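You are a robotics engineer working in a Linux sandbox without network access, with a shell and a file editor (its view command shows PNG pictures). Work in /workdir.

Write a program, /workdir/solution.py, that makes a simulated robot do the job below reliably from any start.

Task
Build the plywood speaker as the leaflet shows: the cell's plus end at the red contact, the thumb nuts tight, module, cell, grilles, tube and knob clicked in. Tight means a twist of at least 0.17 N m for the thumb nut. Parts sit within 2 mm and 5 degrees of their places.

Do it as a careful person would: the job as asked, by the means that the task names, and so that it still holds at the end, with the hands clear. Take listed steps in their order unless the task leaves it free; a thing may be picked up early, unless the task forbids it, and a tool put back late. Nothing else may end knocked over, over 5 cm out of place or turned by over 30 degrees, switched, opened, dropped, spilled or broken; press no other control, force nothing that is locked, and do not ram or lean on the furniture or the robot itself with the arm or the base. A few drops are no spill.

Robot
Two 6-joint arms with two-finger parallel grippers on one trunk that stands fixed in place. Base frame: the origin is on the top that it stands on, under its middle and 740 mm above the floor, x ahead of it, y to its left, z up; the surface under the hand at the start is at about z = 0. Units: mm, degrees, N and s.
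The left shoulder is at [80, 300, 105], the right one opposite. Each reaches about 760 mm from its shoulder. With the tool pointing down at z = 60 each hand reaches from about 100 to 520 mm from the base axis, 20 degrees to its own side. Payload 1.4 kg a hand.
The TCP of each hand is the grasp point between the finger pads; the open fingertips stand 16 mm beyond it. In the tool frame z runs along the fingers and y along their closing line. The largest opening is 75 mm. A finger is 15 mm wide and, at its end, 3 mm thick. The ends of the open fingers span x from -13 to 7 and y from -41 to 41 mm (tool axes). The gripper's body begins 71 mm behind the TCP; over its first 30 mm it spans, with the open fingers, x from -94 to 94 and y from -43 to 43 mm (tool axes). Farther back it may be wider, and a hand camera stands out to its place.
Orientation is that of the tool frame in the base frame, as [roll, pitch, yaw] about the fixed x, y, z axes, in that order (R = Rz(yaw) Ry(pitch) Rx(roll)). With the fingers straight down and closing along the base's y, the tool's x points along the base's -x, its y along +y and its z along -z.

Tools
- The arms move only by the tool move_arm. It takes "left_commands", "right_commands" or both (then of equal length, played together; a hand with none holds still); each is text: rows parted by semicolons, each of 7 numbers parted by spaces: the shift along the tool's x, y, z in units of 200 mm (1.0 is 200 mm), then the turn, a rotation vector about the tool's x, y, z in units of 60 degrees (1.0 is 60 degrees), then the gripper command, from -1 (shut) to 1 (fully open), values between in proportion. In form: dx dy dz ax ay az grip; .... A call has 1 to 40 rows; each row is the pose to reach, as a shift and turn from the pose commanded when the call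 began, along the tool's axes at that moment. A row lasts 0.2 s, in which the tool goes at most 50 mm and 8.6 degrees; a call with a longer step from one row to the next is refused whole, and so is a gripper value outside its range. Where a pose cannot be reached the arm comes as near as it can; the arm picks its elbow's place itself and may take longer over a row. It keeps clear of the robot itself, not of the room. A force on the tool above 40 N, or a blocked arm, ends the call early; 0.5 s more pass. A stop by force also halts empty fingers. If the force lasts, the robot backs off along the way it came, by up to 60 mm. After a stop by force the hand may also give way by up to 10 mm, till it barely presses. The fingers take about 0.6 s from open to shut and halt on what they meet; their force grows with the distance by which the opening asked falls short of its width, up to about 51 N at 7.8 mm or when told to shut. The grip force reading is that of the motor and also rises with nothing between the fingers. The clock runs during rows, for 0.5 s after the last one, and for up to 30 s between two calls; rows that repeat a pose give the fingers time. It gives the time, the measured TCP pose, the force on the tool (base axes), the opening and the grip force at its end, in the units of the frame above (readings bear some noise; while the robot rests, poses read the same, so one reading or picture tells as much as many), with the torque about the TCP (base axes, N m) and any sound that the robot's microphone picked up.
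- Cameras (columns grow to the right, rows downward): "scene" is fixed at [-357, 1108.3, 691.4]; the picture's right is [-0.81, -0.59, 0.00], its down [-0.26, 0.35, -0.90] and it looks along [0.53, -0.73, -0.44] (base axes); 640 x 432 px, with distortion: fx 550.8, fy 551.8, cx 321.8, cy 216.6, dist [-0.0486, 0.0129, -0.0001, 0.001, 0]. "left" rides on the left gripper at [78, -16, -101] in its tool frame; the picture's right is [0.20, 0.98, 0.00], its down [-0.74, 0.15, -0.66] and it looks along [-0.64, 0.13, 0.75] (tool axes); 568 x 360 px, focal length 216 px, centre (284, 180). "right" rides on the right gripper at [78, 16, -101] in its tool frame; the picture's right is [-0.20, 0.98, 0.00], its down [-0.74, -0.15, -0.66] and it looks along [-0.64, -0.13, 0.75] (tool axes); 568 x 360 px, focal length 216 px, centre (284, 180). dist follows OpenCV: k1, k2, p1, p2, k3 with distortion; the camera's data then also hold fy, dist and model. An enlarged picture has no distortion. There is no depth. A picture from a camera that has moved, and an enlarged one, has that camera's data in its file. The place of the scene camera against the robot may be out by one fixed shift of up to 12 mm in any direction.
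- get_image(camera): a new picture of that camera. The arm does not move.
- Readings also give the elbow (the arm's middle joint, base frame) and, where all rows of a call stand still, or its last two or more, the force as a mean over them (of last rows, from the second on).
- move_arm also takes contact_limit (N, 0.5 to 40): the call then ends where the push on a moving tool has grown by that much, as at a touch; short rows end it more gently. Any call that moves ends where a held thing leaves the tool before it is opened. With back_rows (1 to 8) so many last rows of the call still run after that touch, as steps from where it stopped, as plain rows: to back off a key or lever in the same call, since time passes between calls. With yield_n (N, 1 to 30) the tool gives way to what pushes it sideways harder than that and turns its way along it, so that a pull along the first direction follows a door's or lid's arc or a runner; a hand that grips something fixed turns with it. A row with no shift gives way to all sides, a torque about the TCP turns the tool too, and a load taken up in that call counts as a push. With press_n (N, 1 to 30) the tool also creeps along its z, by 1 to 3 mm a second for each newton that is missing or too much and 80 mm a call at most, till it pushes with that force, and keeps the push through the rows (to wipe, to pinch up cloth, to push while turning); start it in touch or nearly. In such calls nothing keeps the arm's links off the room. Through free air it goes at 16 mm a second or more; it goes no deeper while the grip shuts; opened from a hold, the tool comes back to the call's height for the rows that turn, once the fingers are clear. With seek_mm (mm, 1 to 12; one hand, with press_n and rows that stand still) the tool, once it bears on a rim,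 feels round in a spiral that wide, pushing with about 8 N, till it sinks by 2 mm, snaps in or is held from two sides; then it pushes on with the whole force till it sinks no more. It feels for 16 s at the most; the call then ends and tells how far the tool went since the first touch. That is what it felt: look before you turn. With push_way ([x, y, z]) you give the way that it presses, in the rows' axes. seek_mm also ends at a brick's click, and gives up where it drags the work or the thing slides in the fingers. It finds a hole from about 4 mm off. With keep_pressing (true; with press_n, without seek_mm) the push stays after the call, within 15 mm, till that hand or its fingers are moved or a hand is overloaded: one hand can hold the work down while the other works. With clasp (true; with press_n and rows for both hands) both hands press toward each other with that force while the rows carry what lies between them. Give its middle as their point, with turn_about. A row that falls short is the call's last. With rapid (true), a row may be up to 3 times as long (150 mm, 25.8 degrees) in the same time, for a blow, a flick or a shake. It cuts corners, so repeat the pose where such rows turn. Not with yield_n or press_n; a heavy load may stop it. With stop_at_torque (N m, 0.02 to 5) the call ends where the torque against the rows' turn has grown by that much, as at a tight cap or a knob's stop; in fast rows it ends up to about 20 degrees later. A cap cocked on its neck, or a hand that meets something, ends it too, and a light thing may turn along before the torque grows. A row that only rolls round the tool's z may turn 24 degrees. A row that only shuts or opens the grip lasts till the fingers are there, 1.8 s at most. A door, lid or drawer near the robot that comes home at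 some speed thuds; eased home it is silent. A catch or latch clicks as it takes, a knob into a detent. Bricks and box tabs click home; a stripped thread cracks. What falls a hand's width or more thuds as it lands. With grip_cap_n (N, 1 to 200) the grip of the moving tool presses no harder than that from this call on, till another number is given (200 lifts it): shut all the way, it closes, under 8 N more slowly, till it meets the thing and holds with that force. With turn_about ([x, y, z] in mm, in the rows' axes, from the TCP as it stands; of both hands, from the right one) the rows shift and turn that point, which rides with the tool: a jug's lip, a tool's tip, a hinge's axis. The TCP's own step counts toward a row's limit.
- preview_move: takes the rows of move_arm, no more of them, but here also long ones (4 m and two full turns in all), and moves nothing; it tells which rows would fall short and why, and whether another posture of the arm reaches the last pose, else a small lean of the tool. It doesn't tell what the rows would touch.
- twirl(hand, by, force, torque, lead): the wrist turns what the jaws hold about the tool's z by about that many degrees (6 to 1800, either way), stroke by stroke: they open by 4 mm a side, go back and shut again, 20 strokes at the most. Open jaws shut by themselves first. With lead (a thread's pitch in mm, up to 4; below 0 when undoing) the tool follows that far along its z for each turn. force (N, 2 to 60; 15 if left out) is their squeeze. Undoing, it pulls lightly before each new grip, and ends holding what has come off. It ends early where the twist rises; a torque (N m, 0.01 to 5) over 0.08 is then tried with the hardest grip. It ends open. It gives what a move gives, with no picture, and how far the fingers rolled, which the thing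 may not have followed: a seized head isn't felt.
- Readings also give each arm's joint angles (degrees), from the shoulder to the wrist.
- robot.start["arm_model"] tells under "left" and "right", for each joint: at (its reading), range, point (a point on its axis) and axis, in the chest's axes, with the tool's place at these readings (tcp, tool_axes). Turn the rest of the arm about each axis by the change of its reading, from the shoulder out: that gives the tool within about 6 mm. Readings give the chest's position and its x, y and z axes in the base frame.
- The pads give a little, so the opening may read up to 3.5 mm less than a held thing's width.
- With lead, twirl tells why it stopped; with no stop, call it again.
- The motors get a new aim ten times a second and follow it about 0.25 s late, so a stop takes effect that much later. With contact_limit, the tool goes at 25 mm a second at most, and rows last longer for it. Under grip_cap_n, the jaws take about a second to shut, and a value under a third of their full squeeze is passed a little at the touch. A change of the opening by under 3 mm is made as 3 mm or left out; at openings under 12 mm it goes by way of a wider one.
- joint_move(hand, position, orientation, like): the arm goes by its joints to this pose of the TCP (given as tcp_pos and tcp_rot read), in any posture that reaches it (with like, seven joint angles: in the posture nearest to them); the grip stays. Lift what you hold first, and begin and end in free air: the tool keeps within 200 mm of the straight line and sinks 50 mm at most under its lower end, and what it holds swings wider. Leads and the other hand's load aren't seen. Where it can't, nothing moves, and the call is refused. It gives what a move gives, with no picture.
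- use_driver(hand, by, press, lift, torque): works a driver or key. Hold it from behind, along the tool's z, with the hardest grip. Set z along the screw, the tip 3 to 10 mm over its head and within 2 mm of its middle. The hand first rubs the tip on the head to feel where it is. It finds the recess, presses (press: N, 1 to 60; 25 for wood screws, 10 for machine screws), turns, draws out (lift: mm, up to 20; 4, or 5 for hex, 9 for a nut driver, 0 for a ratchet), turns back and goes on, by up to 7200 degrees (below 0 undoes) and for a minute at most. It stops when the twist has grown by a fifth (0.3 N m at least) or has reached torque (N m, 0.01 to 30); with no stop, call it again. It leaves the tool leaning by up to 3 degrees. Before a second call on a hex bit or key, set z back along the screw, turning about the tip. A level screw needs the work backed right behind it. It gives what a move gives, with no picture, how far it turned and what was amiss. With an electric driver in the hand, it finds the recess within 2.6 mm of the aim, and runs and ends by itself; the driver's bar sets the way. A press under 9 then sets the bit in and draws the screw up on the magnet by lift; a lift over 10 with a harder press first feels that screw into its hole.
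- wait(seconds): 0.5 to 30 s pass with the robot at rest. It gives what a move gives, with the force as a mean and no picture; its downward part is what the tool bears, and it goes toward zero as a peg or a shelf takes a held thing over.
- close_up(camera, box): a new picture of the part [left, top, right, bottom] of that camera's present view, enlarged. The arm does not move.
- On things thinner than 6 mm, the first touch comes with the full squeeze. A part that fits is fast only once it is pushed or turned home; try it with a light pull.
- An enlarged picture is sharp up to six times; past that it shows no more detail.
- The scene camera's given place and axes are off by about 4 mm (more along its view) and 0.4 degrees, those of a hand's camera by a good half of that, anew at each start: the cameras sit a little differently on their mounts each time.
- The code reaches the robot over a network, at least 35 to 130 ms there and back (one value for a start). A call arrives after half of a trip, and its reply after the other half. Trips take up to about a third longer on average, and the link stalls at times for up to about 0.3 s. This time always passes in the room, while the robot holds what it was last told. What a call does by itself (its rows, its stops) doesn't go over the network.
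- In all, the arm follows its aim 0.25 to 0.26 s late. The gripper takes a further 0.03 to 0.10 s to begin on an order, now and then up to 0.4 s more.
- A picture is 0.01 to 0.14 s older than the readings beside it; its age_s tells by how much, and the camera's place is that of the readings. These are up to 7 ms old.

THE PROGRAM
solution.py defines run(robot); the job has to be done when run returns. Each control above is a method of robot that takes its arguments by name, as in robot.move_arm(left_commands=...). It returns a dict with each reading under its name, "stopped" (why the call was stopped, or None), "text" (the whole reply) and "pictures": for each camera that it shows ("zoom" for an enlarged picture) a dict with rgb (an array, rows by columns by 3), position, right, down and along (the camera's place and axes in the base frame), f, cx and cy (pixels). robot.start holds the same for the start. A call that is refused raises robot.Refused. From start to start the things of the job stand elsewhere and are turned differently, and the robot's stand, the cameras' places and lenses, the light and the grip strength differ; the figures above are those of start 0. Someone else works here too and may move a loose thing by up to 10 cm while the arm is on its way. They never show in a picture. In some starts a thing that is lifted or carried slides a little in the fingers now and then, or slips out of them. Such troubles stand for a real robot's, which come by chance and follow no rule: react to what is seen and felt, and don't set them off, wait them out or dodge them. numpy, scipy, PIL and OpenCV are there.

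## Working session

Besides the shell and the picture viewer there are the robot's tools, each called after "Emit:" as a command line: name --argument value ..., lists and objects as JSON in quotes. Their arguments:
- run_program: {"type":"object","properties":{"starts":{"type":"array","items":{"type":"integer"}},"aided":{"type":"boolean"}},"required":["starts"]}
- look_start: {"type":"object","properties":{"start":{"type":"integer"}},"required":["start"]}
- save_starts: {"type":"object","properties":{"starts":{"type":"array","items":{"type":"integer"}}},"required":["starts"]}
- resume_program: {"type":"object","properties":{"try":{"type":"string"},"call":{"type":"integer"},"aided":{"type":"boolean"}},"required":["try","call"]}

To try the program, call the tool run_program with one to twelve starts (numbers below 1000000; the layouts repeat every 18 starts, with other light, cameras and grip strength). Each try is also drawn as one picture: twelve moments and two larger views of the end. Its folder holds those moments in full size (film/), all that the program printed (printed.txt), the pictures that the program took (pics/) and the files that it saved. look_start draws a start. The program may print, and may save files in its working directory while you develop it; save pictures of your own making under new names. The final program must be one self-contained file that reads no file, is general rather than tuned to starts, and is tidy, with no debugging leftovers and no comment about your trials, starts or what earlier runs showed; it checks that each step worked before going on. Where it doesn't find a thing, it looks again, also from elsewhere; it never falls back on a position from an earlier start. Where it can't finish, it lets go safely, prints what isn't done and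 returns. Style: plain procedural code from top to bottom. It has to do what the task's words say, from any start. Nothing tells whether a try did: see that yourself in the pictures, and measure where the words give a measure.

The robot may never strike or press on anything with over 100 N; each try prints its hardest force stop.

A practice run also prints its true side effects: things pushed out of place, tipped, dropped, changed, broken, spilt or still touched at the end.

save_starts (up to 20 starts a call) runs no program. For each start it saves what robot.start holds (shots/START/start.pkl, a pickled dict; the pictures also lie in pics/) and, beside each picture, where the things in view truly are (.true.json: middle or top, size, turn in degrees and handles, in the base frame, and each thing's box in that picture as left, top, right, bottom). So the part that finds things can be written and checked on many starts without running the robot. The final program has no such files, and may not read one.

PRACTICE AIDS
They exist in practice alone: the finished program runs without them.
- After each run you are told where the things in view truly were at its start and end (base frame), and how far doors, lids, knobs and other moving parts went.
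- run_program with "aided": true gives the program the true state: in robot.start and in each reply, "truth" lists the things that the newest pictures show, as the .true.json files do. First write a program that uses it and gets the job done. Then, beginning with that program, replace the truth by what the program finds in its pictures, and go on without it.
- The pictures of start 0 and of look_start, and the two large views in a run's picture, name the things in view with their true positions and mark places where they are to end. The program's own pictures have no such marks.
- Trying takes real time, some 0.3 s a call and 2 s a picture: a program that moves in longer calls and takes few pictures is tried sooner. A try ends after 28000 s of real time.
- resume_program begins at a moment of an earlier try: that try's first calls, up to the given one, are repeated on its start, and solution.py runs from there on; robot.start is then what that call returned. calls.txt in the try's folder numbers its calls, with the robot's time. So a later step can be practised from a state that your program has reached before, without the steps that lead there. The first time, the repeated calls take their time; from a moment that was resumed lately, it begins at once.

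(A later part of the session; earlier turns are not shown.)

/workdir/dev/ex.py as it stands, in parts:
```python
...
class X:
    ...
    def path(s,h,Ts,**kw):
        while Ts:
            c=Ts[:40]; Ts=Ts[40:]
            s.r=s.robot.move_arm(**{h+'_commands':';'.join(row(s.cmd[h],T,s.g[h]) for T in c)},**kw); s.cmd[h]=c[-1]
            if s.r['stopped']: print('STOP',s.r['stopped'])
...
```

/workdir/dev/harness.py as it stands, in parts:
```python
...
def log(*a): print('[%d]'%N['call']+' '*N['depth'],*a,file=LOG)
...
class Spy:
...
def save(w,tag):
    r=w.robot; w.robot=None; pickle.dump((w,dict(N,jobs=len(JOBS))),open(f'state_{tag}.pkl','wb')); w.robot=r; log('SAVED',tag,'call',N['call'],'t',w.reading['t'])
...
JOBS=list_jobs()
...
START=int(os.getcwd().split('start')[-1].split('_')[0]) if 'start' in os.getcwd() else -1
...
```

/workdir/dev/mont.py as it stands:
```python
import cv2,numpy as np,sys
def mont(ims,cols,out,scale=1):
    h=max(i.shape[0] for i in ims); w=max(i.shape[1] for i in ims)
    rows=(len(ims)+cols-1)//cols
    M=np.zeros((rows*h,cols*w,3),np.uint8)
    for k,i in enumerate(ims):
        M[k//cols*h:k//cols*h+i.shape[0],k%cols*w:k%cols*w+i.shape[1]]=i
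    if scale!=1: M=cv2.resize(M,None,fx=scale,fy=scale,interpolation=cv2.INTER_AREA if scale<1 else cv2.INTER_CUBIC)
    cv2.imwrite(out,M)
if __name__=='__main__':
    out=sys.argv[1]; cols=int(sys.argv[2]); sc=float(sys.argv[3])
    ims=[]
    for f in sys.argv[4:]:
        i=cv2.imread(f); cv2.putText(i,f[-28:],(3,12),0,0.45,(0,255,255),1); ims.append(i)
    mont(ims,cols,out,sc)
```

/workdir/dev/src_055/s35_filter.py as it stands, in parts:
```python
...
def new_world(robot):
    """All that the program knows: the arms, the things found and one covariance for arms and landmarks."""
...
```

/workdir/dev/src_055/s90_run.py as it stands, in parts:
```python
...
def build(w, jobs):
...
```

View /workdir/v/a.png

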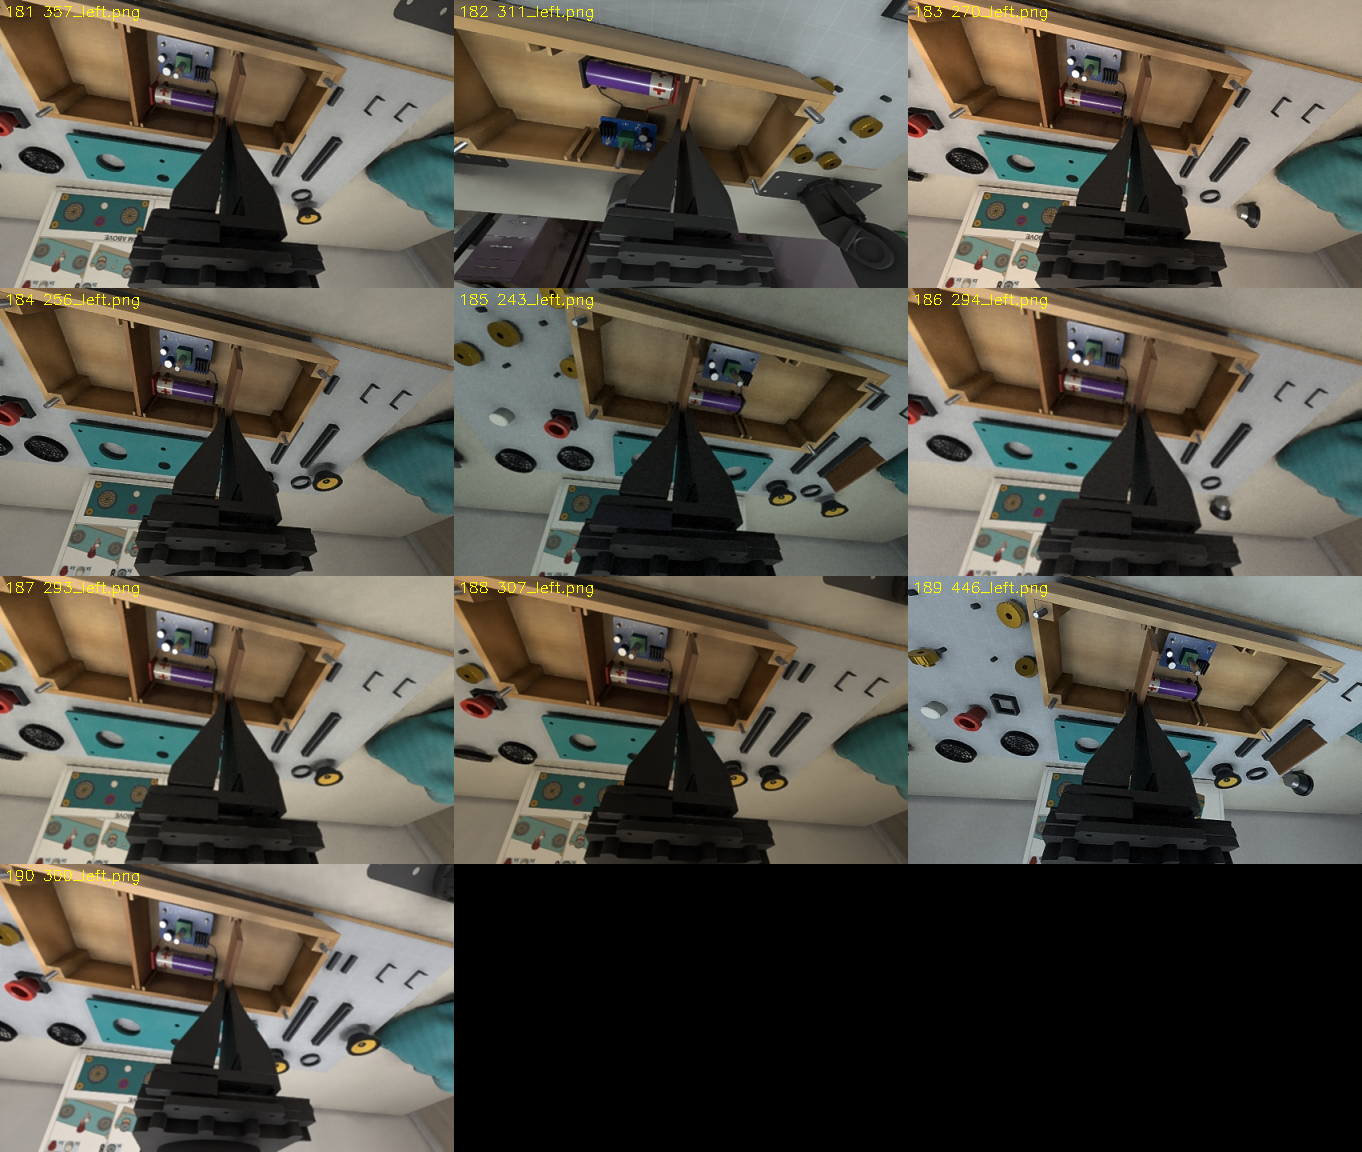

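View /workdir/v/b.png

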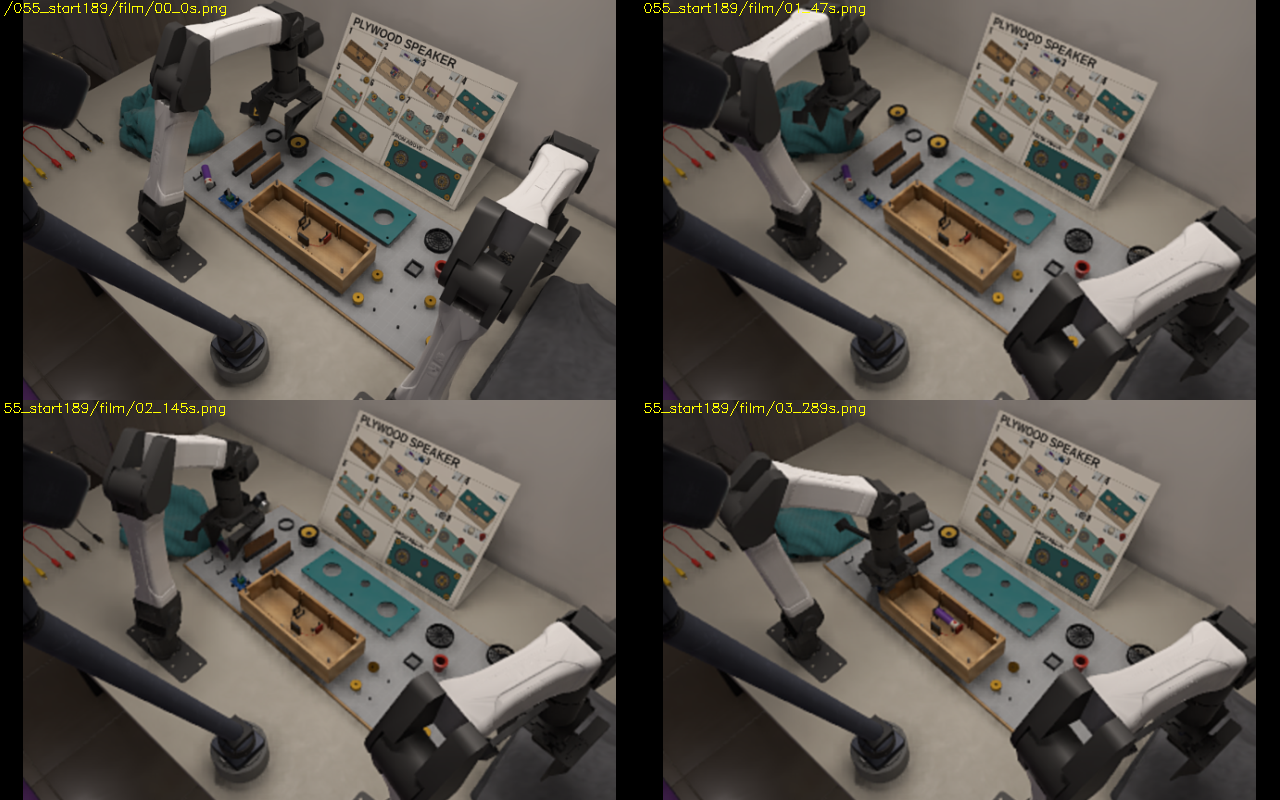

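```bash
cd /workdir && python3 dev/mont.py v/b.png 3 0.8 runs/055_start189/film/0[4-9]*.png; cat src/s90_run.py; cat dev/harness.py
```

```text
# ---------------------------------------------------------------- the job

def next_part(w, task):
    """The loose thing of the task's kind that lies nearest to its seat."""
    goal = apply(w.marks["cabinet"].pose, task.seat[:3, 3])
    loose = [thing for thing in w.things if thing.kind == task.kind and not thing.done]
    return min(loose, key=lambda thing: norm(middle_of(w, thing) - goal)) if loose else find_small(w, task.kind, goal)


def fetch(w, task):
    """Get a part into a hand in a way that lets it go into its seat. Returns it, and the seat as it will lie there."""
    cabinet = w.marks["cabinet"]
    for _ in range(8):
        thing, stops = held_thing(w), None
        if thing is None:
            thing = next_part(w, task)
            plan = plan_move(w, thing, [cabinet.pose @ task.seat], task.entry + 4)
            if not take(w, thing, plan):
                continue
            stops = plan.stops
        cost, T = way_to_put(w, thing, [cabinet.pose @ task.seat], task.entry + 4)
        if stops and way_to_put(w, thing, stops, 10)[1] is not None:
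            set_down(w, thing, stops)
        elif cost < 25:
            return thing, inv(cabinet.pose) @ T
        elif thing.kind == "partition" and thing.width > 20:
            hand_over(w, thing)
        else:
            put_aside(w, thing)
    raise Trouble(f"no grip takes the {task.kind} to its place")


def height_in_seat(w, task, thing):
    """How high a thing stands over the task's seat, or None if it does not lie in it."""
    T = inv(w.marks["cabinet"].pose) @ pose_of(w, thing)
    off = T[:3, 3] - task.seat[:3, 3]
    inside = norm(off[:2]) < 4.5 and off[2] < task.proud + 4.5 and angle_between(T[:3, 2], task.seat[:3, 2]) < 10
    return off[2] if inside and thing.kind == task.kind and thing.frame not in SIDE else None


def held_square(w, thing):
    """Whether the fingers stand upright over the thing's middle, so that a hard push does not tip it."""
    T = true_tool(w.arms[thing.frame])
    return angle_between(T[:3, 2], [0, 0, -1]) < 17 and norm((middle_of(w, thing) - apply(T, [0, 0, 11]))[:2]) < 10


def put_in(w, task):
    """Fetch a part, put it into its seat and let go. A nut that its stud has caught is never pulled away."""
    thing, seat = fetch(w, task)
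    hand = thing.frame
    try:
        lead_in(w, thing, task, seat)
    except Trouble:
        if thing.kind != "nut" or slipped(w.arms[hand]) or not held_fast(w, hand):
            raise
    if thing.kind != "nut":
        push_home(w, hand, task, 54 if held_square(w, thing) else 12)
    task.thing, thing.shunned, thing.seat = thing, [], seat
    let_go(w, hand, "cabinet")
    if thing.kind == "nut":
        thing.pose = shift(z=task.proud) @ seat
    if thing.kind != "panel":
        sight(w, hand, thing, 2)


def install(w, task):
    """Put one part in its place and make it fast; after a trouble this goes on where it was."""
    if task.thing is None:
        task.thing = next((thing for thing in w.things if height_in_seat(w, task, thing) is not None), None)
    if task.thing is None:
        put_in(w, task)
    if task.kind == "panel":
        close_cabinet(w)
        return
    for _ in range(4):
        height = height_in_seat(w, task, task.thing)
        if clicked(w, task):
            return
        if height is None:
            task.thing = None
            raise Trouble(f"the {task.kind} does not sit in its place")
        if task.kind == "nut":
            screw_down(w, task)
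            return
        if task.press is None and height < 1.6:
            return
        press_on(w, task)
    raise Trouble(f"the {task.kind} does not go home")


def clear_hands(w):
    """Lift the hands off the work. Returns a thing that has slipped from the fingers, if any."""
    lost = None
    for hand, arm in w.arms.items():
        if arm.held and slipped(arm):
            lost, arm.held = arm.held, None
            T, level = pose_of(w, lost), w.marks["board"].pose[2, 3] + rests_of(lost.kind)[0][1]
            set_pose(w, lost, pose(rz(heading(T[:3, 0])), [*T[:2, 3], level]), "base" if lost.kind in LANDMARKS else "board")
        arm.bearing = False
        if true_tool(arm)[2, 3] < 135:
            relax(w, hand)
            if arm.held is None and arm.grip < -0.99 and arm.gap > 2:
                open_to(w, hand, arm.gap + 14)
            rise(w, hand, min(50, 140 - true_tool(arm)[2, 3]))
    return lost


def persist(w, step, *arguments):
    """Do a step; after a trouble lift the hands, find what is missing and try again."""
    missing = []
    for attempt in range(14):
        try:
            if attempt:
                missing += filter(None, [clear_hands(w)])
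            while missing:
                find_again(w, missing.pop())
            step(w, *arguments)
            return
        except Exception as trouble:
            print("trouble:", trouble)
            if isinstance(trouble, Gone):
                missing.append(trouble.thing)
                for task in arguments:
                    task.thing = None if task.thing is trouble.thing else task.thing
    raise Trouble("too many troubles")


def find_the_rest(w):
    """Look for what the survey has missed; what stays hidden is looked for again when its turn comes."""
    for kind in SMALL_KINDS:
        for _ in range(KINDS[kind][0] - sum(thing.kind == kind for thing in w.things)):
            hunches = [thing for thing in w.hunches if thing.kind == kind and not overlaps(w, thing)]
            try:
                find_small(w, kind, middle_of(w, (hunches + [w.marks["board"]])[0]))
            except Trouble as trouble:
                print("trouble:", trouble)


def put_down_here(w, thing):
    """Lower the held thing till it touches whatever lies under it, and let go."""
    hand, arm = thing.frame, w.arms[thing.frame]
    height = max(corners_of(thing, pose_of(w, thing))[:, 2].min() - w.marks["board"].pose[2, 3], 0)
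    path = [joints_for(arm, shift(z=-height * part) @ true_tool(arm)) for part in eased(int(height / 5) + 3)]
    follow(w, hand, path, contact_limit=8)
    let_go(w, hand, "base")


def leave(w):
    """Put down what is still held and take both hands away."""
    for put_down in (put_aside, put_aside, put_down_here, put_down_here):
        try:
            clear_hands(w)
            if held_thing(w):
                put_down(w, held_thing(w))
            for hand in SIDE:
                park(w, hand)
            return
        except Exception as trouble:
            print("trouble:", trouble)
    print("Not done: taking the hands clear")


def build(w, jobs):
    try:
        if not w.surveyed:
            persist(w, survey)
            find_the_rest(w)
            persist(w, place_cabinet)
        while jobs:
            w.task, jobs[0].clicks = jobs[0], w.clicks
            persist(w, install, jobs[0])
            print("in its place:", jobs[0].kind)
            jobs.pop(0).thing.done = True
    except Trouble as trouble:
        print(f"Stopped: {trouble}. Not done:", ", ".join(task.kind for task in jobs))
    leave(w)


def run(robot):
    build(new_world(robot), list_jobs())
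# dev wrapper: logging, annotated pictures, checkpoints
import sys,os,traceback; sys.path.insert(0,'/workdir/dev')
os.environ['OMP_NUM_THREADS']='1'; os.environ['OPENBLAS_NUM_THREADS']='1'
import lib
from lib import *
LOG=open('log.txt','a',buffering=1); N=dict(call=0,pic=0,depth=0)
def log(*a): print('[%d]'%N['call']+' '*N['depth'],*a,file=LOG)
def f(v,n=1): return '('+' '.join(('%.'+str(n)+'f')%x for x in np.ravel(v))+')'
class Spy:
    def __init__(s,r): s.r=r; s.start=r.start; s.Refused=r.Refused
    def __getattr__(s,k):
        fn=getattr(s.r,k)
        def g(**kw):
            out=fn(**kw); N['call']+=1; t=out.get('text','')
            snd=[l for l in t.split('\n') if any(x in l.lower() for x in('click','thud','crack','sound','heard','short','could not','reach'))]
            if out.get('stopped') or snd or k in('twirl',): log('   !',k,out.get('stopped'),snd, t if k=='twirl' and N.get('verbose') else '')
            return out
        return g
def spy(name,after):
    fn=getattr(lib,name)
    def g(*a,**kw):
        N['depth']+=1
        try: r=fn(*a,**kw)
        finally: N['depth']-=1
        after(r,*a,**kw); return r
    setattr(lib,name,g)
def keep(pic,items,tag):
    N['pic']+=1; os.makedirs('dbg',exist_ok=True); cv2.imwrite('dbg/%03d_%s.jpg'%(N['pic'],tag),draw(pic,items),[1,88]); return N['pic']
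def fit_log(r,w,pic,thing,T,spread):
    if not w.surveyed or N.get('quiet'): return
    n=keep(pic,[(SHAPES[thing.kind],r['T'],blockers(w,pic,SHAPES[thing.kind],r['T'],thing))],thing.kind)
    if thing.kind in SMALL_KINDS:
        names={id(s):k for k,s in SHAPES.items()}; arm=w.arms[pic['hand']]
        pickle.dump(dict(pic={k:v for k,v in pic.items() if k not in('tones','distances','colours','rgb','fingers')},jpg=cv2.imencode('.jpg',pic['rgb'],[1,97])[1],gap=arm.gap,T=r['T'],guess=inv(pic['camera'])@T,spread=spread,kind=thing.kind,frame=thing.frame,seat=thing.seat,board=w.marks['board'].pose,cabinet=pose_of(w,w.marks['cabinet']),tool=true_tool(arm),blockers=[(names.get(id(b[0]),'fingers'),b[1],b[2]) for b in blockers(w,pic,SHAPES[thing.kind],r['T'],thing)]),open('dbg/%03d.pkl'%n,'wb'))
    if not N.get('nofit'): log('fit#%d'%n,thing.kind,'z%.1f'%(pic['f']/216),'e%.2f c%.2f n%d s%.1f'%(r['share'],r['colour'],r['count'],r['strain']),'d',f(r['pose'][:3,3]-T[:3,3]),f(T[:3,:3]@to_vector(inv(T)@r['pose'])[3:]))
spy('fit_thing',fit_log)
_find=lib.find_in
def quiet_find(*a):
    N['quiet']=1; r=_find(*a); N['quiet']=0; return r
lib.find_in=quiet_find
_br=lib.best_rest
def quiet_rest(w,p,t,T):
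    N['quiet']=1; r=_br(w,p,t,T); N['quiet']=0; log('best_rest tilt %.0f -> %.0f'%(angle_between(T[:3,2],[0,0,1]),angle_between(r[:3,2],[0,0,1]))); return r
lib.best_rest=quiet_rest
def tl(w,h): T=true_tool(w.arms[h]); return f(T[:3,3])
spy('settle',lambda r,w,h,T,tol,*a:log('settle',r,'tol',tol,f(true_tool(w.arms[h])[:3,3]-T[:3,3]),f(T[:3,:3]@to_vector(inv(T)@true_tool(w.arms[h]))[3:])))
spy('travel',lambda r,w,h,q:log('travel',h,tl(w,h),'q',f(w.arms[h].q,0),'miss',f(w.arms[h].q-q)) if w.surveyed else 0)
spy('open_to',lambda r,w,h,g,**k:log('open_to %.0f gap %.1f force %.0f'%(g,w.arms[h].gap,w.reading[h+'_finger_force'])))
spy('dip',lambda r,w,h,d:log('dip',d,tl(w,h),f(w.reading[h+'_ft_force'])))
spy('plan_move',lambda p,w,t,g,l:log('PLAN',t.kind,f(pose_of(w,t)[:3,3],0),p.hand,'cost %.1f'%p.cost,'lean %.0f'%angle_between(p.tool[:3,2],[0,0,-1]),'stop',None if p.stops is None else f(p.stops[0][:3,3],0),'t=%.0f'%w.reading['t']))
spy('measure_held',lambda r,w,h,pic=None:log('held',f(w.arms[h].held.pose[:3,3]),'z',f(w.arms[h].held.pose[:3,2],3),'gap %.1f'%w.arms[h].gap))
def things(w):
    for t in w.things: T=pose_of(w,t); log(t.kind,f(T[:3,3]),'yaw %.1f tilt %.1f merit %.1f'%(heading(T[:3,0]),angle_between(T[:3,2],[0,0,1]),t.merit))
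def save(w,tag):
    r=w.robot; w.robot=None; pickle.dump((w,dict(N,jobs=len(JOBS))),open(f'state_{tag}.pkl','wb')); w.robot=r; log('SAVED',tag,'call',N['call'],'t',w.reading['t'])
def load(robot,path):
    w,n=pickle.load(open(path,'rb')); w.robot=Spy(robot); w.__dict__.setdefault('hunches',[]); N['call']=n['call']; [a.__dict__.setdefault('bearing',False) for a in w.arms.values()]; [t.__dict__.setdefault(k,None) for t in w.things for k in ('seat','home')]; del JOBS[:len(JOBS)-n.get('jobs',15)]; return w

def rel(w,thing,seat):
    T=inv(w.marks['cabinet'].pose)@pose_of(w,thing); return f(T[:3,3]-seat[:3,3],2)+f(seat[:3,:3]@to_vector(inv(seat)@T)[3:])
def snap(w,hand,pts,tag,margin=14):
    p=zoom_on(w,hand,pts,margin); N['pic']+=1; cv2.imwrite('dbg/%03d_%s.jpg'%(N['pic'],tag),draw(p,[]),[1,90]); log('snap',N['pic'],tag)
for nm in ('sink','push','shake'):
    if hasattr(lib,nm): spy(nm,lambda r,w,h,*a,nm=nm:log(nm,f([x for x in a if np.ndim(x)==0]),tl(w,h),'F',f(w.reading[h+'_ft_force']),'clicks',w.clicks))
spy('watch',lambda r,w,t,seat,*a:log('watch',rel(w,t,seat)))
spy('lower_in',lambda r,*a:log('lower_in',r))
spy('twist_on',lambda r,w,h:N.setdefault('tw',[]).append('%.2f/%.2f'%(r,w.reading[h+'_moment'][2])))
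spy('tighten',lambda r,w,h,n:log('tighten %.2f'%r,' '.join(N.pop('tw',[])),'cab',f(w.marks['cabinet'].pose[:3,3]),'%.1f'%heading(w.marks['cabinet'].pose[:3,0])))
spy('regrip',lambda r,w,h,n,*a:log('regrip nut',f(n.pose[:3,3]),'q6 %.0f'%w.arms[h].q[5],'wall %.0f'%(time.time()-T0),'hold',f(w.reading[OTHER[h]+'_ft_force'],0),'t %.0f'%w.reading['t']))
_settle=lib.settle; _send=lib.send
def send(w,h,aims,**k):
    r=_send(w,h,aims,**k)
    if 'trace' in N: N['trace'].append(w.arms[h].q.copy())
    return r
lib.send=send
def settle(w,h,T,tol,*a):
    N['trace']=[w.arms[h].q.copy()]
    try: r=_settle(w,h,T,tol,*a)
    finally: tr=N.pop('trace')
    if not r and norm(true_tool(w.arms[h])[:3,3]-T[:3,3])>2.5: g=joints_for(w.arms[h],T); log('TRACE goal',f(g,0),' '.join(f(q-g) for q in tr[:8]))
    return r
lib.settle=settle
def truth(w,names=None):
    tr=w.robot.get_image(camera='scene').get('truth')
    if tr is None: return
    for t in (tr if isinstance(tr,list) else tr.get('things',[])):
        if names is None or any(n in str(t.get('name','')) for n in names): log('TRUTH',t['name'],t['centre'],t['yaw'],t['tilt'],t['foot_top_z'])

JOBS=list_jobs()
def _print(*a):
    log('PRINT',*a); N.get('mute') or print('[%d]'%N['call'],str(' '.join(map(str,a)))[:90])
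    if isinstance(a[-1],Exception) and not isinstance(a[-1],Trouble): log('PRINT CRASH',traceback.format_exc())
lib.print=_print
_install=lib.install
def install(w,task):
    if not hasattr(task,'began'): task.began=1; save(w,'%02d'%(15-len(JOBS))); log('=====',task.kind,'t=%.0f'%w.reading['t'],'wall %.0f'%(time.time()-T0))
    _install(w,task)
    if task.kind!='panel': log('FINAL',task.kind,rel(w,task.thing,task.seat@pose(rz(heading((inv(task.seat)@inv(w.marks['cabinet'].pose)@pose_of(w,task.thing))[:3,0])))))
lib.install=install; T0=time.time()
_survey=lib.survey
def survey(w):
    _study=lib.study_views
    def study(w,views): r=w.robot; w.robot=None; pickle.dump((w,views),open('views.pkl','wb')); w.robot=r; _study(w,views)
    lib.study_views=study; _survey(w); lib.study_views=_study; things(w); save(w,'survey')
lib.survey=survey
spy('find_small',lambda t,w,k,n:log('FOUND',k,f(pose_of(w,t)[:3,3]),'tilt %.0f merit %.2f'%(angle_between(pose_of(w,t)[:3,2],[0,0,1]),t.merit)))
spy('find_large',lambda t,w,k:log('FOUND',k,f(w.marks[k].pose[:3,3]),'%.1f'%heading(w.marks[k].pose[:3,0])))
START=int(os.getcwd().split('start')[-1].split('_')[0]) if 'start' in os.getcwd() else -1
spy('held_fast',lambda r,w,h:log('held_fast',r,tl(w,h)))
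spy('press_on',lambda r,w,t:log('PRESSED',t.kind,'clicked',clicked(w,t)))
def go(robot,state=None,nuts=True,nopush=()):
    if not nuts: lib.screw_down=lambda w,t:None
    if START in nopush:
        _ph=lib.push_home; lib.push_home=lambda w,h,t,*a:_ph(w,h,t,*a) if w.arms[h].held is None or a or not t.press else None
    w=load(robot,state) if state else new_world(Spy(robot))
    try: lib.build(w,JOBS)
    except Exception: log('PRINT CRASH',traceback.format_exc()); raise
    finally: log('END t=%.0f wall %.0f cpu %.0f'%(w.reading['t'],time.time()-T0,time.process_time())); save(w,'end')
```

View /workdir/v/b.png

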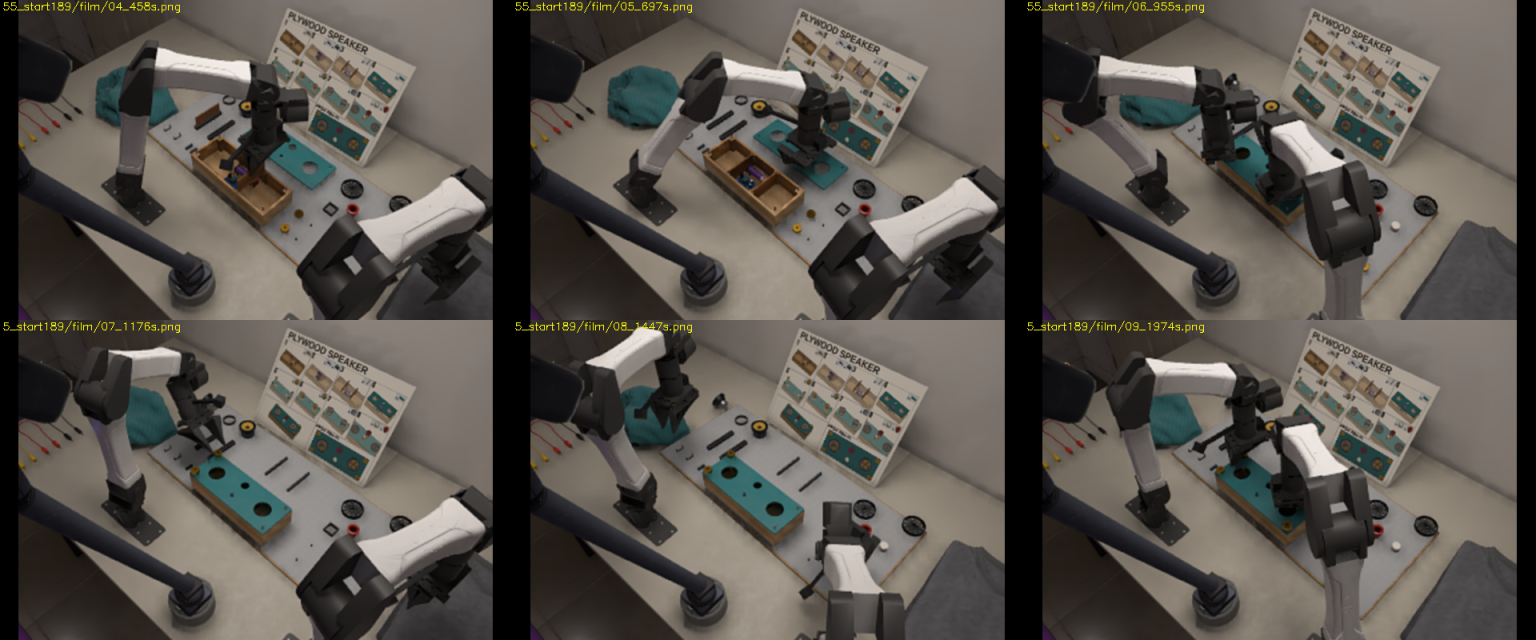

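```bash
cd /workdir && python3 - <<'E'
import glob,os,cv2,numpy as np
fs=sorted(glob.glob('runs/055_start189/pics/*_left.png')+glob.glob('runs/055_start189/pics/*_right.png'),key=lambda f:int(os.path.basename(f).split('_')[0]))
T={int(l.split()[0]):l.split()[1] for l in open('runs/055_start189/calls.txt')}
sel=[f for f in fs if 50<int(os.path.basename(f).split('_')[0])<300]
print(len(sel),[os.path.basename(f)[:-4] for f in sel])
sel=sel[:35]
tiles=[]
for f in sel:
    t=cv2.resize(cv2.imread(f),(284,180),interpolation=cv2.INTER_AREA); n=int(os.path.basename(f).split('_')[0])
    cv2.putText(t,os.path.basename(f)[:-4]+' '+T.get(n,''),(2,12),0,.4,(0,255,255),1); tiles.append(t)
while len(tiles)%5: tiles.append(np.zeros_like(tiles[0]))
cv2.imwrite('v/a.png',np.vstack([np.hstack(tiles[i:i+5]) for i in range(0,len(tiles),5)]))
E
cat src/s78_search.py; cat dev/near.py dev/wrap.sh
```

```text
47 ['054_right', '058_right', '065_left', '067_left', '076_left', '085_left', '088_left', '091_left', '102_left', '111_left', '115_left', '118_left', '126_left', '133_right', '134_right', '138_right', '141_left', '142_left', '146_left', '147_left', '149_left', '161_left', '168_left', '178_left', '182_left', '188_left', '189_left', '192_left', '194_left', '196_left', '200_left', '203_left', '223_left', '231_left', '246_left', '254_left', '259_left', '269_left', '273_left', '278_left', '279_left', '282_left', '284_left', '286_left', '288_left', '290_left', '294_left']
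# ---------------------------------------------------------------- looking for what is missing

def view_towards(w, point, tried):
    """A view of a point from the handiest posture that is unlike those tried, or None."""
    ways, solids = [], obstacles(w)
    for hand, arm in w.arms.items():
        ahead = shift(*-apply(arm.mount, [0, -95, 225]))
        poses = np.array([tool(point, yaw, tilt) @ ahead for yaw in range(0, 360, 20) for tilt in (-12, 0, 15, 30, 45)])
        ways.append((*best_pose(arm, solids, poses, 75, 0, [q for other, q in tried if other == hand]), hand))
    _, T, hand = min(ways, key=lambda way: way[0])
    if T is None:
        return None
    if w.arms[hand].held is None:
        w.arms[hand].grip = 1.0
    reach(w, hand, joints_for(w.arms[hand], T))
    tried.append((hand, w.arms[hand].q))
    look(w, hand)
    return take_view(w, hand)


def search_spots(w, near):
    """Points to look at: round the given one first, then all over the table."""
    board = w.marks["board"].pose
    wide = sorted(apply(board, [(x, y, 0) for x in (-150, 0, 150) for y in (-400, -200, 0, 200, 400)]),
                  key=lambda spot: norm(spot[:2] - near[:2]))
    return [np.r_[near[:2] + offset, 11] for offset in ((0, 0), (70, 0), (-70, 0), (0, 80), (0, -80))] + wide


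def may_lie_there(w, thing):
    """Whether a sighting stands clear of the table, the arms' feet and all else that is known to be there."""
    middle, lowest = middle_of(w, thing), corners_of(thing, pose_of(w, thing))[:, 2].min()
    on_foot = (np.abs(np.abs(middle[:2]) - shoulder("left")[:2]) < [37, 95]).all()
    return lowest > -5 and not on_foot and clearances(obstacles(w), shift(*middle)[None], np.zeros((1, 3)))[0] > 0


def find_small(w, kind, near):
    """Look for a thing of this kind till one is found that is not yet known."""
    tried = []
    for spot in search_spots(w, near):
        view = view_towards(w, spot, tried)
        sightings = find_in(w, view.pics[1:], kind, rests_of(kind)) if view else []
        sightings = [thing for thing in sightings if thing.merit > -0.2 and not overlaps(w, thing) and may_lie_there(w, thing)][:4]
        if view and w.task and w.task.kind == kind and len(tried) < 3:
            sightings.append(new_thing(kind, "cabinet", shift(z=w.task.proud) @ w.task.seat))
        for thing in sightings:
            thing.home = near
            thing.merit = sight(w, view.hand, thing, 3)
            thing.merit *= sum(norm(middle_of(w, thing) - place) < 10 for place in w.mirages) < 3
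        best = max(sightings, key=lambda thing: thing.merit, default=None)
        if best and best.merit > (0.66 if kind == "partition" else 0.5):
            w.things.append(best)
            return best
    w.mirages.clear()
    raise Trouble(f"a {kind} is not to be found")


def find_large(w, name):
    """Look for the cabinet or the panel after it has been moved."""
    thing, tried, views = w.marks[name], [], []
    for spot in search_spots(w, thing.pose[:3, 3])[:8]:
        loosen(w, name, [3, 3, 1, 0.5, 0.5, 2])
        views += filter(None, [view_towards(w, spot, tried)])
        if views and name in look(w, views[-1].hand):
            return
        if len(views) > 1:
            T = scan_large(w, [view.pics[0] for view in views], thing.kind)
            thing.pose = T if T[:3, 0] @ thing.pose[:3, 0] > 0 else T @ TURN_ROUND
            loosen(w, name, [12, 12, 8, 3, 3, 5], forget=True)
            if name in look(w, views[-1].hand):
                replay(w, views)
                if turned_round(w, [pic for view in views for pic in view.pics[1:]], name) > 20:
                    turn_round(w, name)
                return
    raise Trouble(f"the {name} is not to be found")


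def find_again(w, thing):
    """Find a thing that has been moved, has fallen or was never where it seemed to be."""
    for name, mark in w.marks.items():
        if mark is thing:
            find_large(w, name)
            return
    w.things = [other for other in w.things if other is not thing]
    place = middle_of(w, thing)
    w.mirages.append(place)
    found = find_small(w, thing.kind, place if thing.home is None else thing.home)
    if norm(middle_of(w, found) - place) < 10:
        found.shunned = thing.shunned
from harness import *
import harness
def probe(w,hand,n=260):
    """ask the robot which poses near its foot it allows"""
    rng=np.random.default_rng(START); arm=w.arms[hand]; out=[]; s=SIDE[hand]
    reach(w,hand,joints_for(arm,tool((215,290*s,110),0)))
    while len(out)<n:
        p=np.array([rng.uniform(125,175),s*rng.uniform(215,350),rng.uniform(25,70)])
        T=pose(rz(rng.uniform(0,360))@ry(rng.uniform(0,35))@rz(rng.uniform(0,360)),p)@pose(DOWN)
        q=inverse(hand,T)
        if room(q)<3: continue
        g=own_gap(hand,q,hand_points(25))
        if not -14<g<16: continue
        rows=[]
        for U in (forward(hand,raised(arm,q,0))@shift(z=0),):
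            m=to_vector(inv(forward(hand,arm.aim))@U); rows.append(np.r_[m[:3]/200,m[3:]/60,25/37.5-1])
        try: t=w.robot.r.preview_move(**{hand+'_commands':'; '.join(' '.join('%.6f'%v for v in r) for r in rows)})['text']
        except Exception as e: t='REFUSED '+str(e)
        out.append((q,g,t))
    pickle.dump(out,open(f'probe_{hand}.pkl','wb'))
def near(robot):
    keep=[j for j in JOBS if j.kind in('cell','panel','nut')]; JOBS[:]=keep
    lib.screw_down=lambda w,t:None
    w=new_world(Spy(robot))
    try:
        lib.build(w,JOBS)
        if START in(145,146): probe(w,'left' if START==145 else 'right')
    except Exception: log('PRINT CRASH',traceback.format_exc()); raise
    finally: log('END t=%.0f wall %.0f'%(w.reading['t'],time.time()-T0)); save(w,'end')
#!/bin/bash
# usage: wrap.sh 'ARGS for go(robot, ...)' ['extra python before']
printf "import sys; sys.path.insert(0,'/workdir/dev')\nfrom harness import *\n%s\ndef run(robot): go(robot%s)\n" "$2" "$1" > /workdir/solution.py
```

View /workdir/v/a.png

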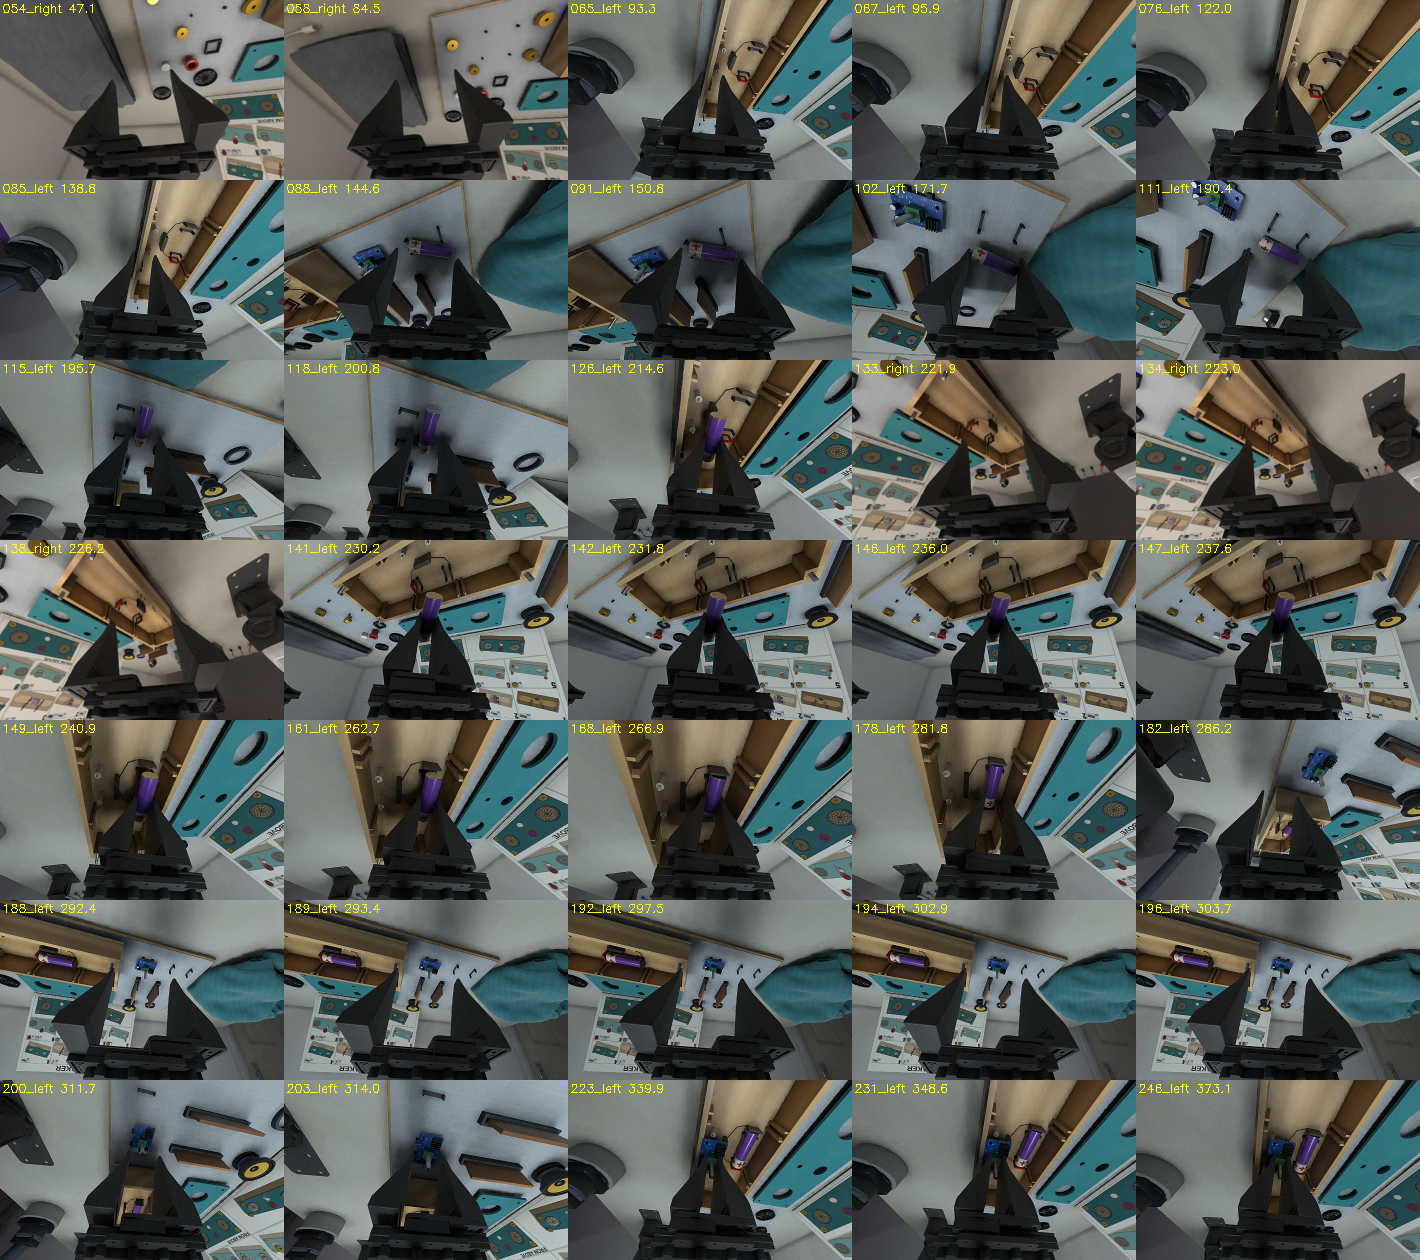

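```bash
cd /workdir && cat > dev/short.py <<'E'
from harness import *
import harness
def short(robot,kinds):
    JOBS[:]=[j for j in JOBS if j.kind in kinds.get(START,())]
    lib.screw_down=lambda w,t:None
    w=new_world(Spy(robot))
    try: lib.build(w,JOBS)
    except Exception: log('PRINT CRASH',traceback.format_exc()); raise
    finally: log('END t=%.0f wall %.0f'%(w.reading['t'],time.time()-T0)); save(w,'end')
E
cat > solution.py <<'E'
import sys; sys.path.insert(0,'/workdir/dev')
from short import *
N['mute']=1
def run(robot): short(robot,{189:('cell','module'),190:('cell',)})
E
cat src/s65_survey.py
```

```text
# ---------------------------------------------------------------- finding the things

LANDMARKS = ("board", "panel", "cabinet")
SMALL_KINDS = [kind for kind in KINDS if kind not in LANDMARKS]
TILES = ((0, 0, 300, 190), (268, 0, 568, 190))
TURN_ROUND = pose(rz(180))
# Views of the left hand as x, y, z, yaw and tilt; the right hand's are their mirror images.
VIEWS = ((215, 140, 166, -20, 0), (300, 90, 150, -55, 8), (380, 200, 150, 0, 8), (390, 350, 150, 20, 8),
         (300, 270, 160, 0, 0), (215, 290, 160, 0, -12))
PARKED = (240, 370, 160, 10, 0)


def add_landmark(w, name, T):
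    w.marks[name] = new_thing(name, "base", T)
    w.things.append(w.marks[name])
    loosen(w, name, {"board": [18, 18, 0.3, 0.02, 0.02, 2], "panel": [15, 15, 4, 0.08, 0.08, 5],
                     "cabinet": [15, 15, 3, 2, 2, 5]}[name], forget=True)


def standing_marks(w):
    return [name for name in LANDMARKS[::-1] if name in w.marks and w.marks[name].frame == "base"]


def support(found):
    """How many more edges speak for a fit than against it."""
    return found["count"] * (1 - 0.45 / max(found["share"], 0.01))


def turned_round(w, pics, name):
    """Evidence that a landmark stands the other way round than is thought."""
    thing, evidence = w.marks[name], 0.0
    shape = SHAPES[thing.kind]
    for pic in pics:
        guess = inv(pic["camera"]) @ thing.pose
        hiders = blockers(w, pic, shape, guess, thing)
        for sign, T in ((-1, guess), (1, guess @ TURN_ROUND)):
            found = refine(pic, shape, T, T, np.diag([2, 2, 2, 20, 20, 20.0]), hiders, (1.5, 1.0))
            evidence += sign * support(found)
    return evidence


def turn_round(w, name):
    w.marks[name].pose = w.marks[name].pose @ TURN_ROUND
    signs = np.ones(100)
    signs[SLOTS[name]] = [-1, -1, 1, -1, -1, 1]
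    w.cov = w.cov * np.outer(signs, signs)


def merit_of(found):
    return found["share"] * found["colour"] * min(1.0, 4.5 / max(found["strain"], 1)) ** 2


def middle_of(w, thing):
    return apply(pose_of(w, thing), bounds(SHAPES[thing.kind])[0])


def overlaps(w, thing):
    """Whether a thing would have its middle inside a known thing."""
    others = [t for t in w.things if t is not thing and t.kind != "board"]
    return any((planes[:, :3] @ apply(inv(pose_of(w, t)), middle_of(w, thing)) + planes[:, 3]).max() < 3
               for t in others for planes in SHAPES[t.kind]["solids"])


def evidence_for(w, pics, thing):
    """What all the pictures that should show the thing say for it (above 0) or against it."""
    T, shape, total = pose_of(w, thing), SHAPES[thing.kind], 0.0
    for pic in pics:
        guess = inv(pic["camera"]) @ T
        shown = len(visible_edges(pic, shape, guess, blockers(w, pic, shape, guess, thing))[0])
        if shown > 40:
            found = fit_thing(w, pic, thing, T, spread_for(T, [2.5, 2.5, 1.5, 1.5, 1.5, 3]))
            total += min(shown / 120, 1) * (merit_of(found) - 0.52)
    return total


def headings(kind, T):
    """Pose T and, for a squat thing on its side, whose colours hardly tell which way it points, turns of it."""
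    middle = apply(T, bounds(SHAPES[kind])[0])
    squat = kind not in ("cell", "partition") and abs(T[2, 2]) < 0.7
    return [pose(rz(a), middle) @ shift(*-middle) @ T for a in ((0, -18, 18, -36, 36) if squat else (0,))]


def find_in(w, pics, kind, rests):
    """Things of this kind that the pictures show and that are not yet known, the surest first."""
    sightings, distinct = [], []
    for pic in pics:
        for T in scan_small(w, pic, kind, rests):
            thing = new_thing(kind)
            found = max((fit_thing(w, pic, thing, U, spread_for(U, [4, 4, 1.5, 2.5, 2.5, 8])) for U in headings(kind, T)), key=merit_of)
            set_pose(w, thing, found["pose"], "board")
            sightings.append((merit_of(found) * min(found["count"], 250) ** 0.3, thing))
    for _, thing in sorted(sightings, key=lambda sighting: -sighting[0]):
        gaps = [norm(middle_of(w, thing) - middle_of(w, other)) for other in distinct]
        if min(gaps, default=99) > 5 and sum(gap < 20 for gap in gaps) < 2 and len(distinct) < KINDS[kind][0] * 2 + 5:
            distinct.append(thing)
            thing.merit = evidence_for(w, pics, thing)
    return sorted(distinct, key=lambda thing: -thing.merit)


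def adopt(w, sightings):
    """Take on the surest sightings, as far as things of their kinds are missing; the others stay as hunches."""
    for thing in sorted(sightings, key=lambda thing: -thing.merit):
        known = sum(other.kind == thing.kind for other in w.things)
        if thing.merit > 0.05 and known < KINDS[thing.kind][0] and not overlaps(w, thing):
            set_pose(w, thing, at_ease(w, thing, pose_of(w, thing)), "board")
            w.things.append(thing)
        else:
            w.hunches.append(thing)


def replay(w, views):
    """Learn from the landmarks in pictures that were taken earlier, and note where their cameras were.

    Returns how well the pictures bear out the landmarks."""
    now, plays, fits = w.reading, {hand: arm.play for hand, arm in w.arms.items()}, []
    for view in views:
        take_reading(w, view.reading)
        w.arms[view.hand].play = view.play
        fits += [track(w, view.pics[0], name) for name in standing_marks(w)]
        view.camera = inv(w.marks["board"].pose) @ true_camera(w.arms[view.hand])
    take_reading(w, now)
    for hand, arm in w.arms.items():
        arm.play = plays[hand]
    for view in views:
        for pic in view.pics:
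            pic["camera"] = w.marks["board"].pose @ view.camera
    return sum(support(found) for found in fits if found)


def study_views(w, views):
    """Find the board, panel and cabinet in these views, and learn the arms' errors from them.

    The first view of a round may mislead the rest, so rounds in several orders are compared."""
    for name in LANDMARKS:
        add_landmark(w, name, scan_large(w, [view.pics[0] for view in views], name))
    first_doubt = w.cov.copy()
    replay(w, views)
    for name in ("panel", "cabinet"):
        if turned_round(w, [pic for view in views for pic in view.pics[1:]], name) > 0:
            turn_round(w, name)
    w.cov = 0.9 * w.cov + 0.1 * first_doubt
    rounds = []
    for order in (views, views[::-1], views[4:] + views[:4]):
        trial = copy.deepcopy(w, {id(w.robot): w.robot, id(w.reading): w.reading})
        rounds.append((replay(trial, order), trial))
    vars(w).update(vars(max(rounds, key=lambda entry: entry[0])[1]))
    replay(w, views)


def view_pose(hand, view):
    x, y, z, yaw, tilt = view
    return tool((x, y * SIDE[hand], z), yaw * SIDE[hand], tilt)


def park(w, hand):
    arm = w.arms[hand]
    goal = joints_for(arm, view_pose(hand, PARKED))
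    if np.abs(goal - arm.q).max() > 5:
        travel(w, hand, goal)


def reach(w, hand, goal):
    """Travel with the other hand out of the way, unless that one is holding the work down."""
    if not w.arms[OTHER[hand]].bearing:
        park(w, OTHER[hand])
    travel(w, hand, goal)


def take_view(w, hand):
    arm, wide = w.arms[hand], take_picture(w, hand)
    if arm.balance is None:
        arm.balance = wide["balance"] = white_balance(wide)
    return SimpleNamespace(hand=hand, reading=w.reading, play=arm.play,
                           pics=[wide] + [take_picture(w, hand, box) for box in TILES])


def survey(w):
    """Look over the whole board with both hands and find all that belongs to the job."""
    views = []
    for hand, arm in w.arms.items():
        for view in VIEWS:
            travel(w, hand, joints_for(arm, view_pose(hand, view)))
            if view is VIEWS[0]:
                calibrate_fingers(w, hand)
            views.append(take_view(w, hand))
        park(w, hand)
    study_views(w, views)
    w.surveyed = True
    tiles = [pic for view in views for pic in view.pics[1:]]
    views.clear()
    for kinds in (SMALL_KINDS[:5], SMALL_KINDS[5:]):
        adopt(w, [thing for kind in kinds for thing in find_in(w, tiles, kind, KINDS[kind][2])])
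```

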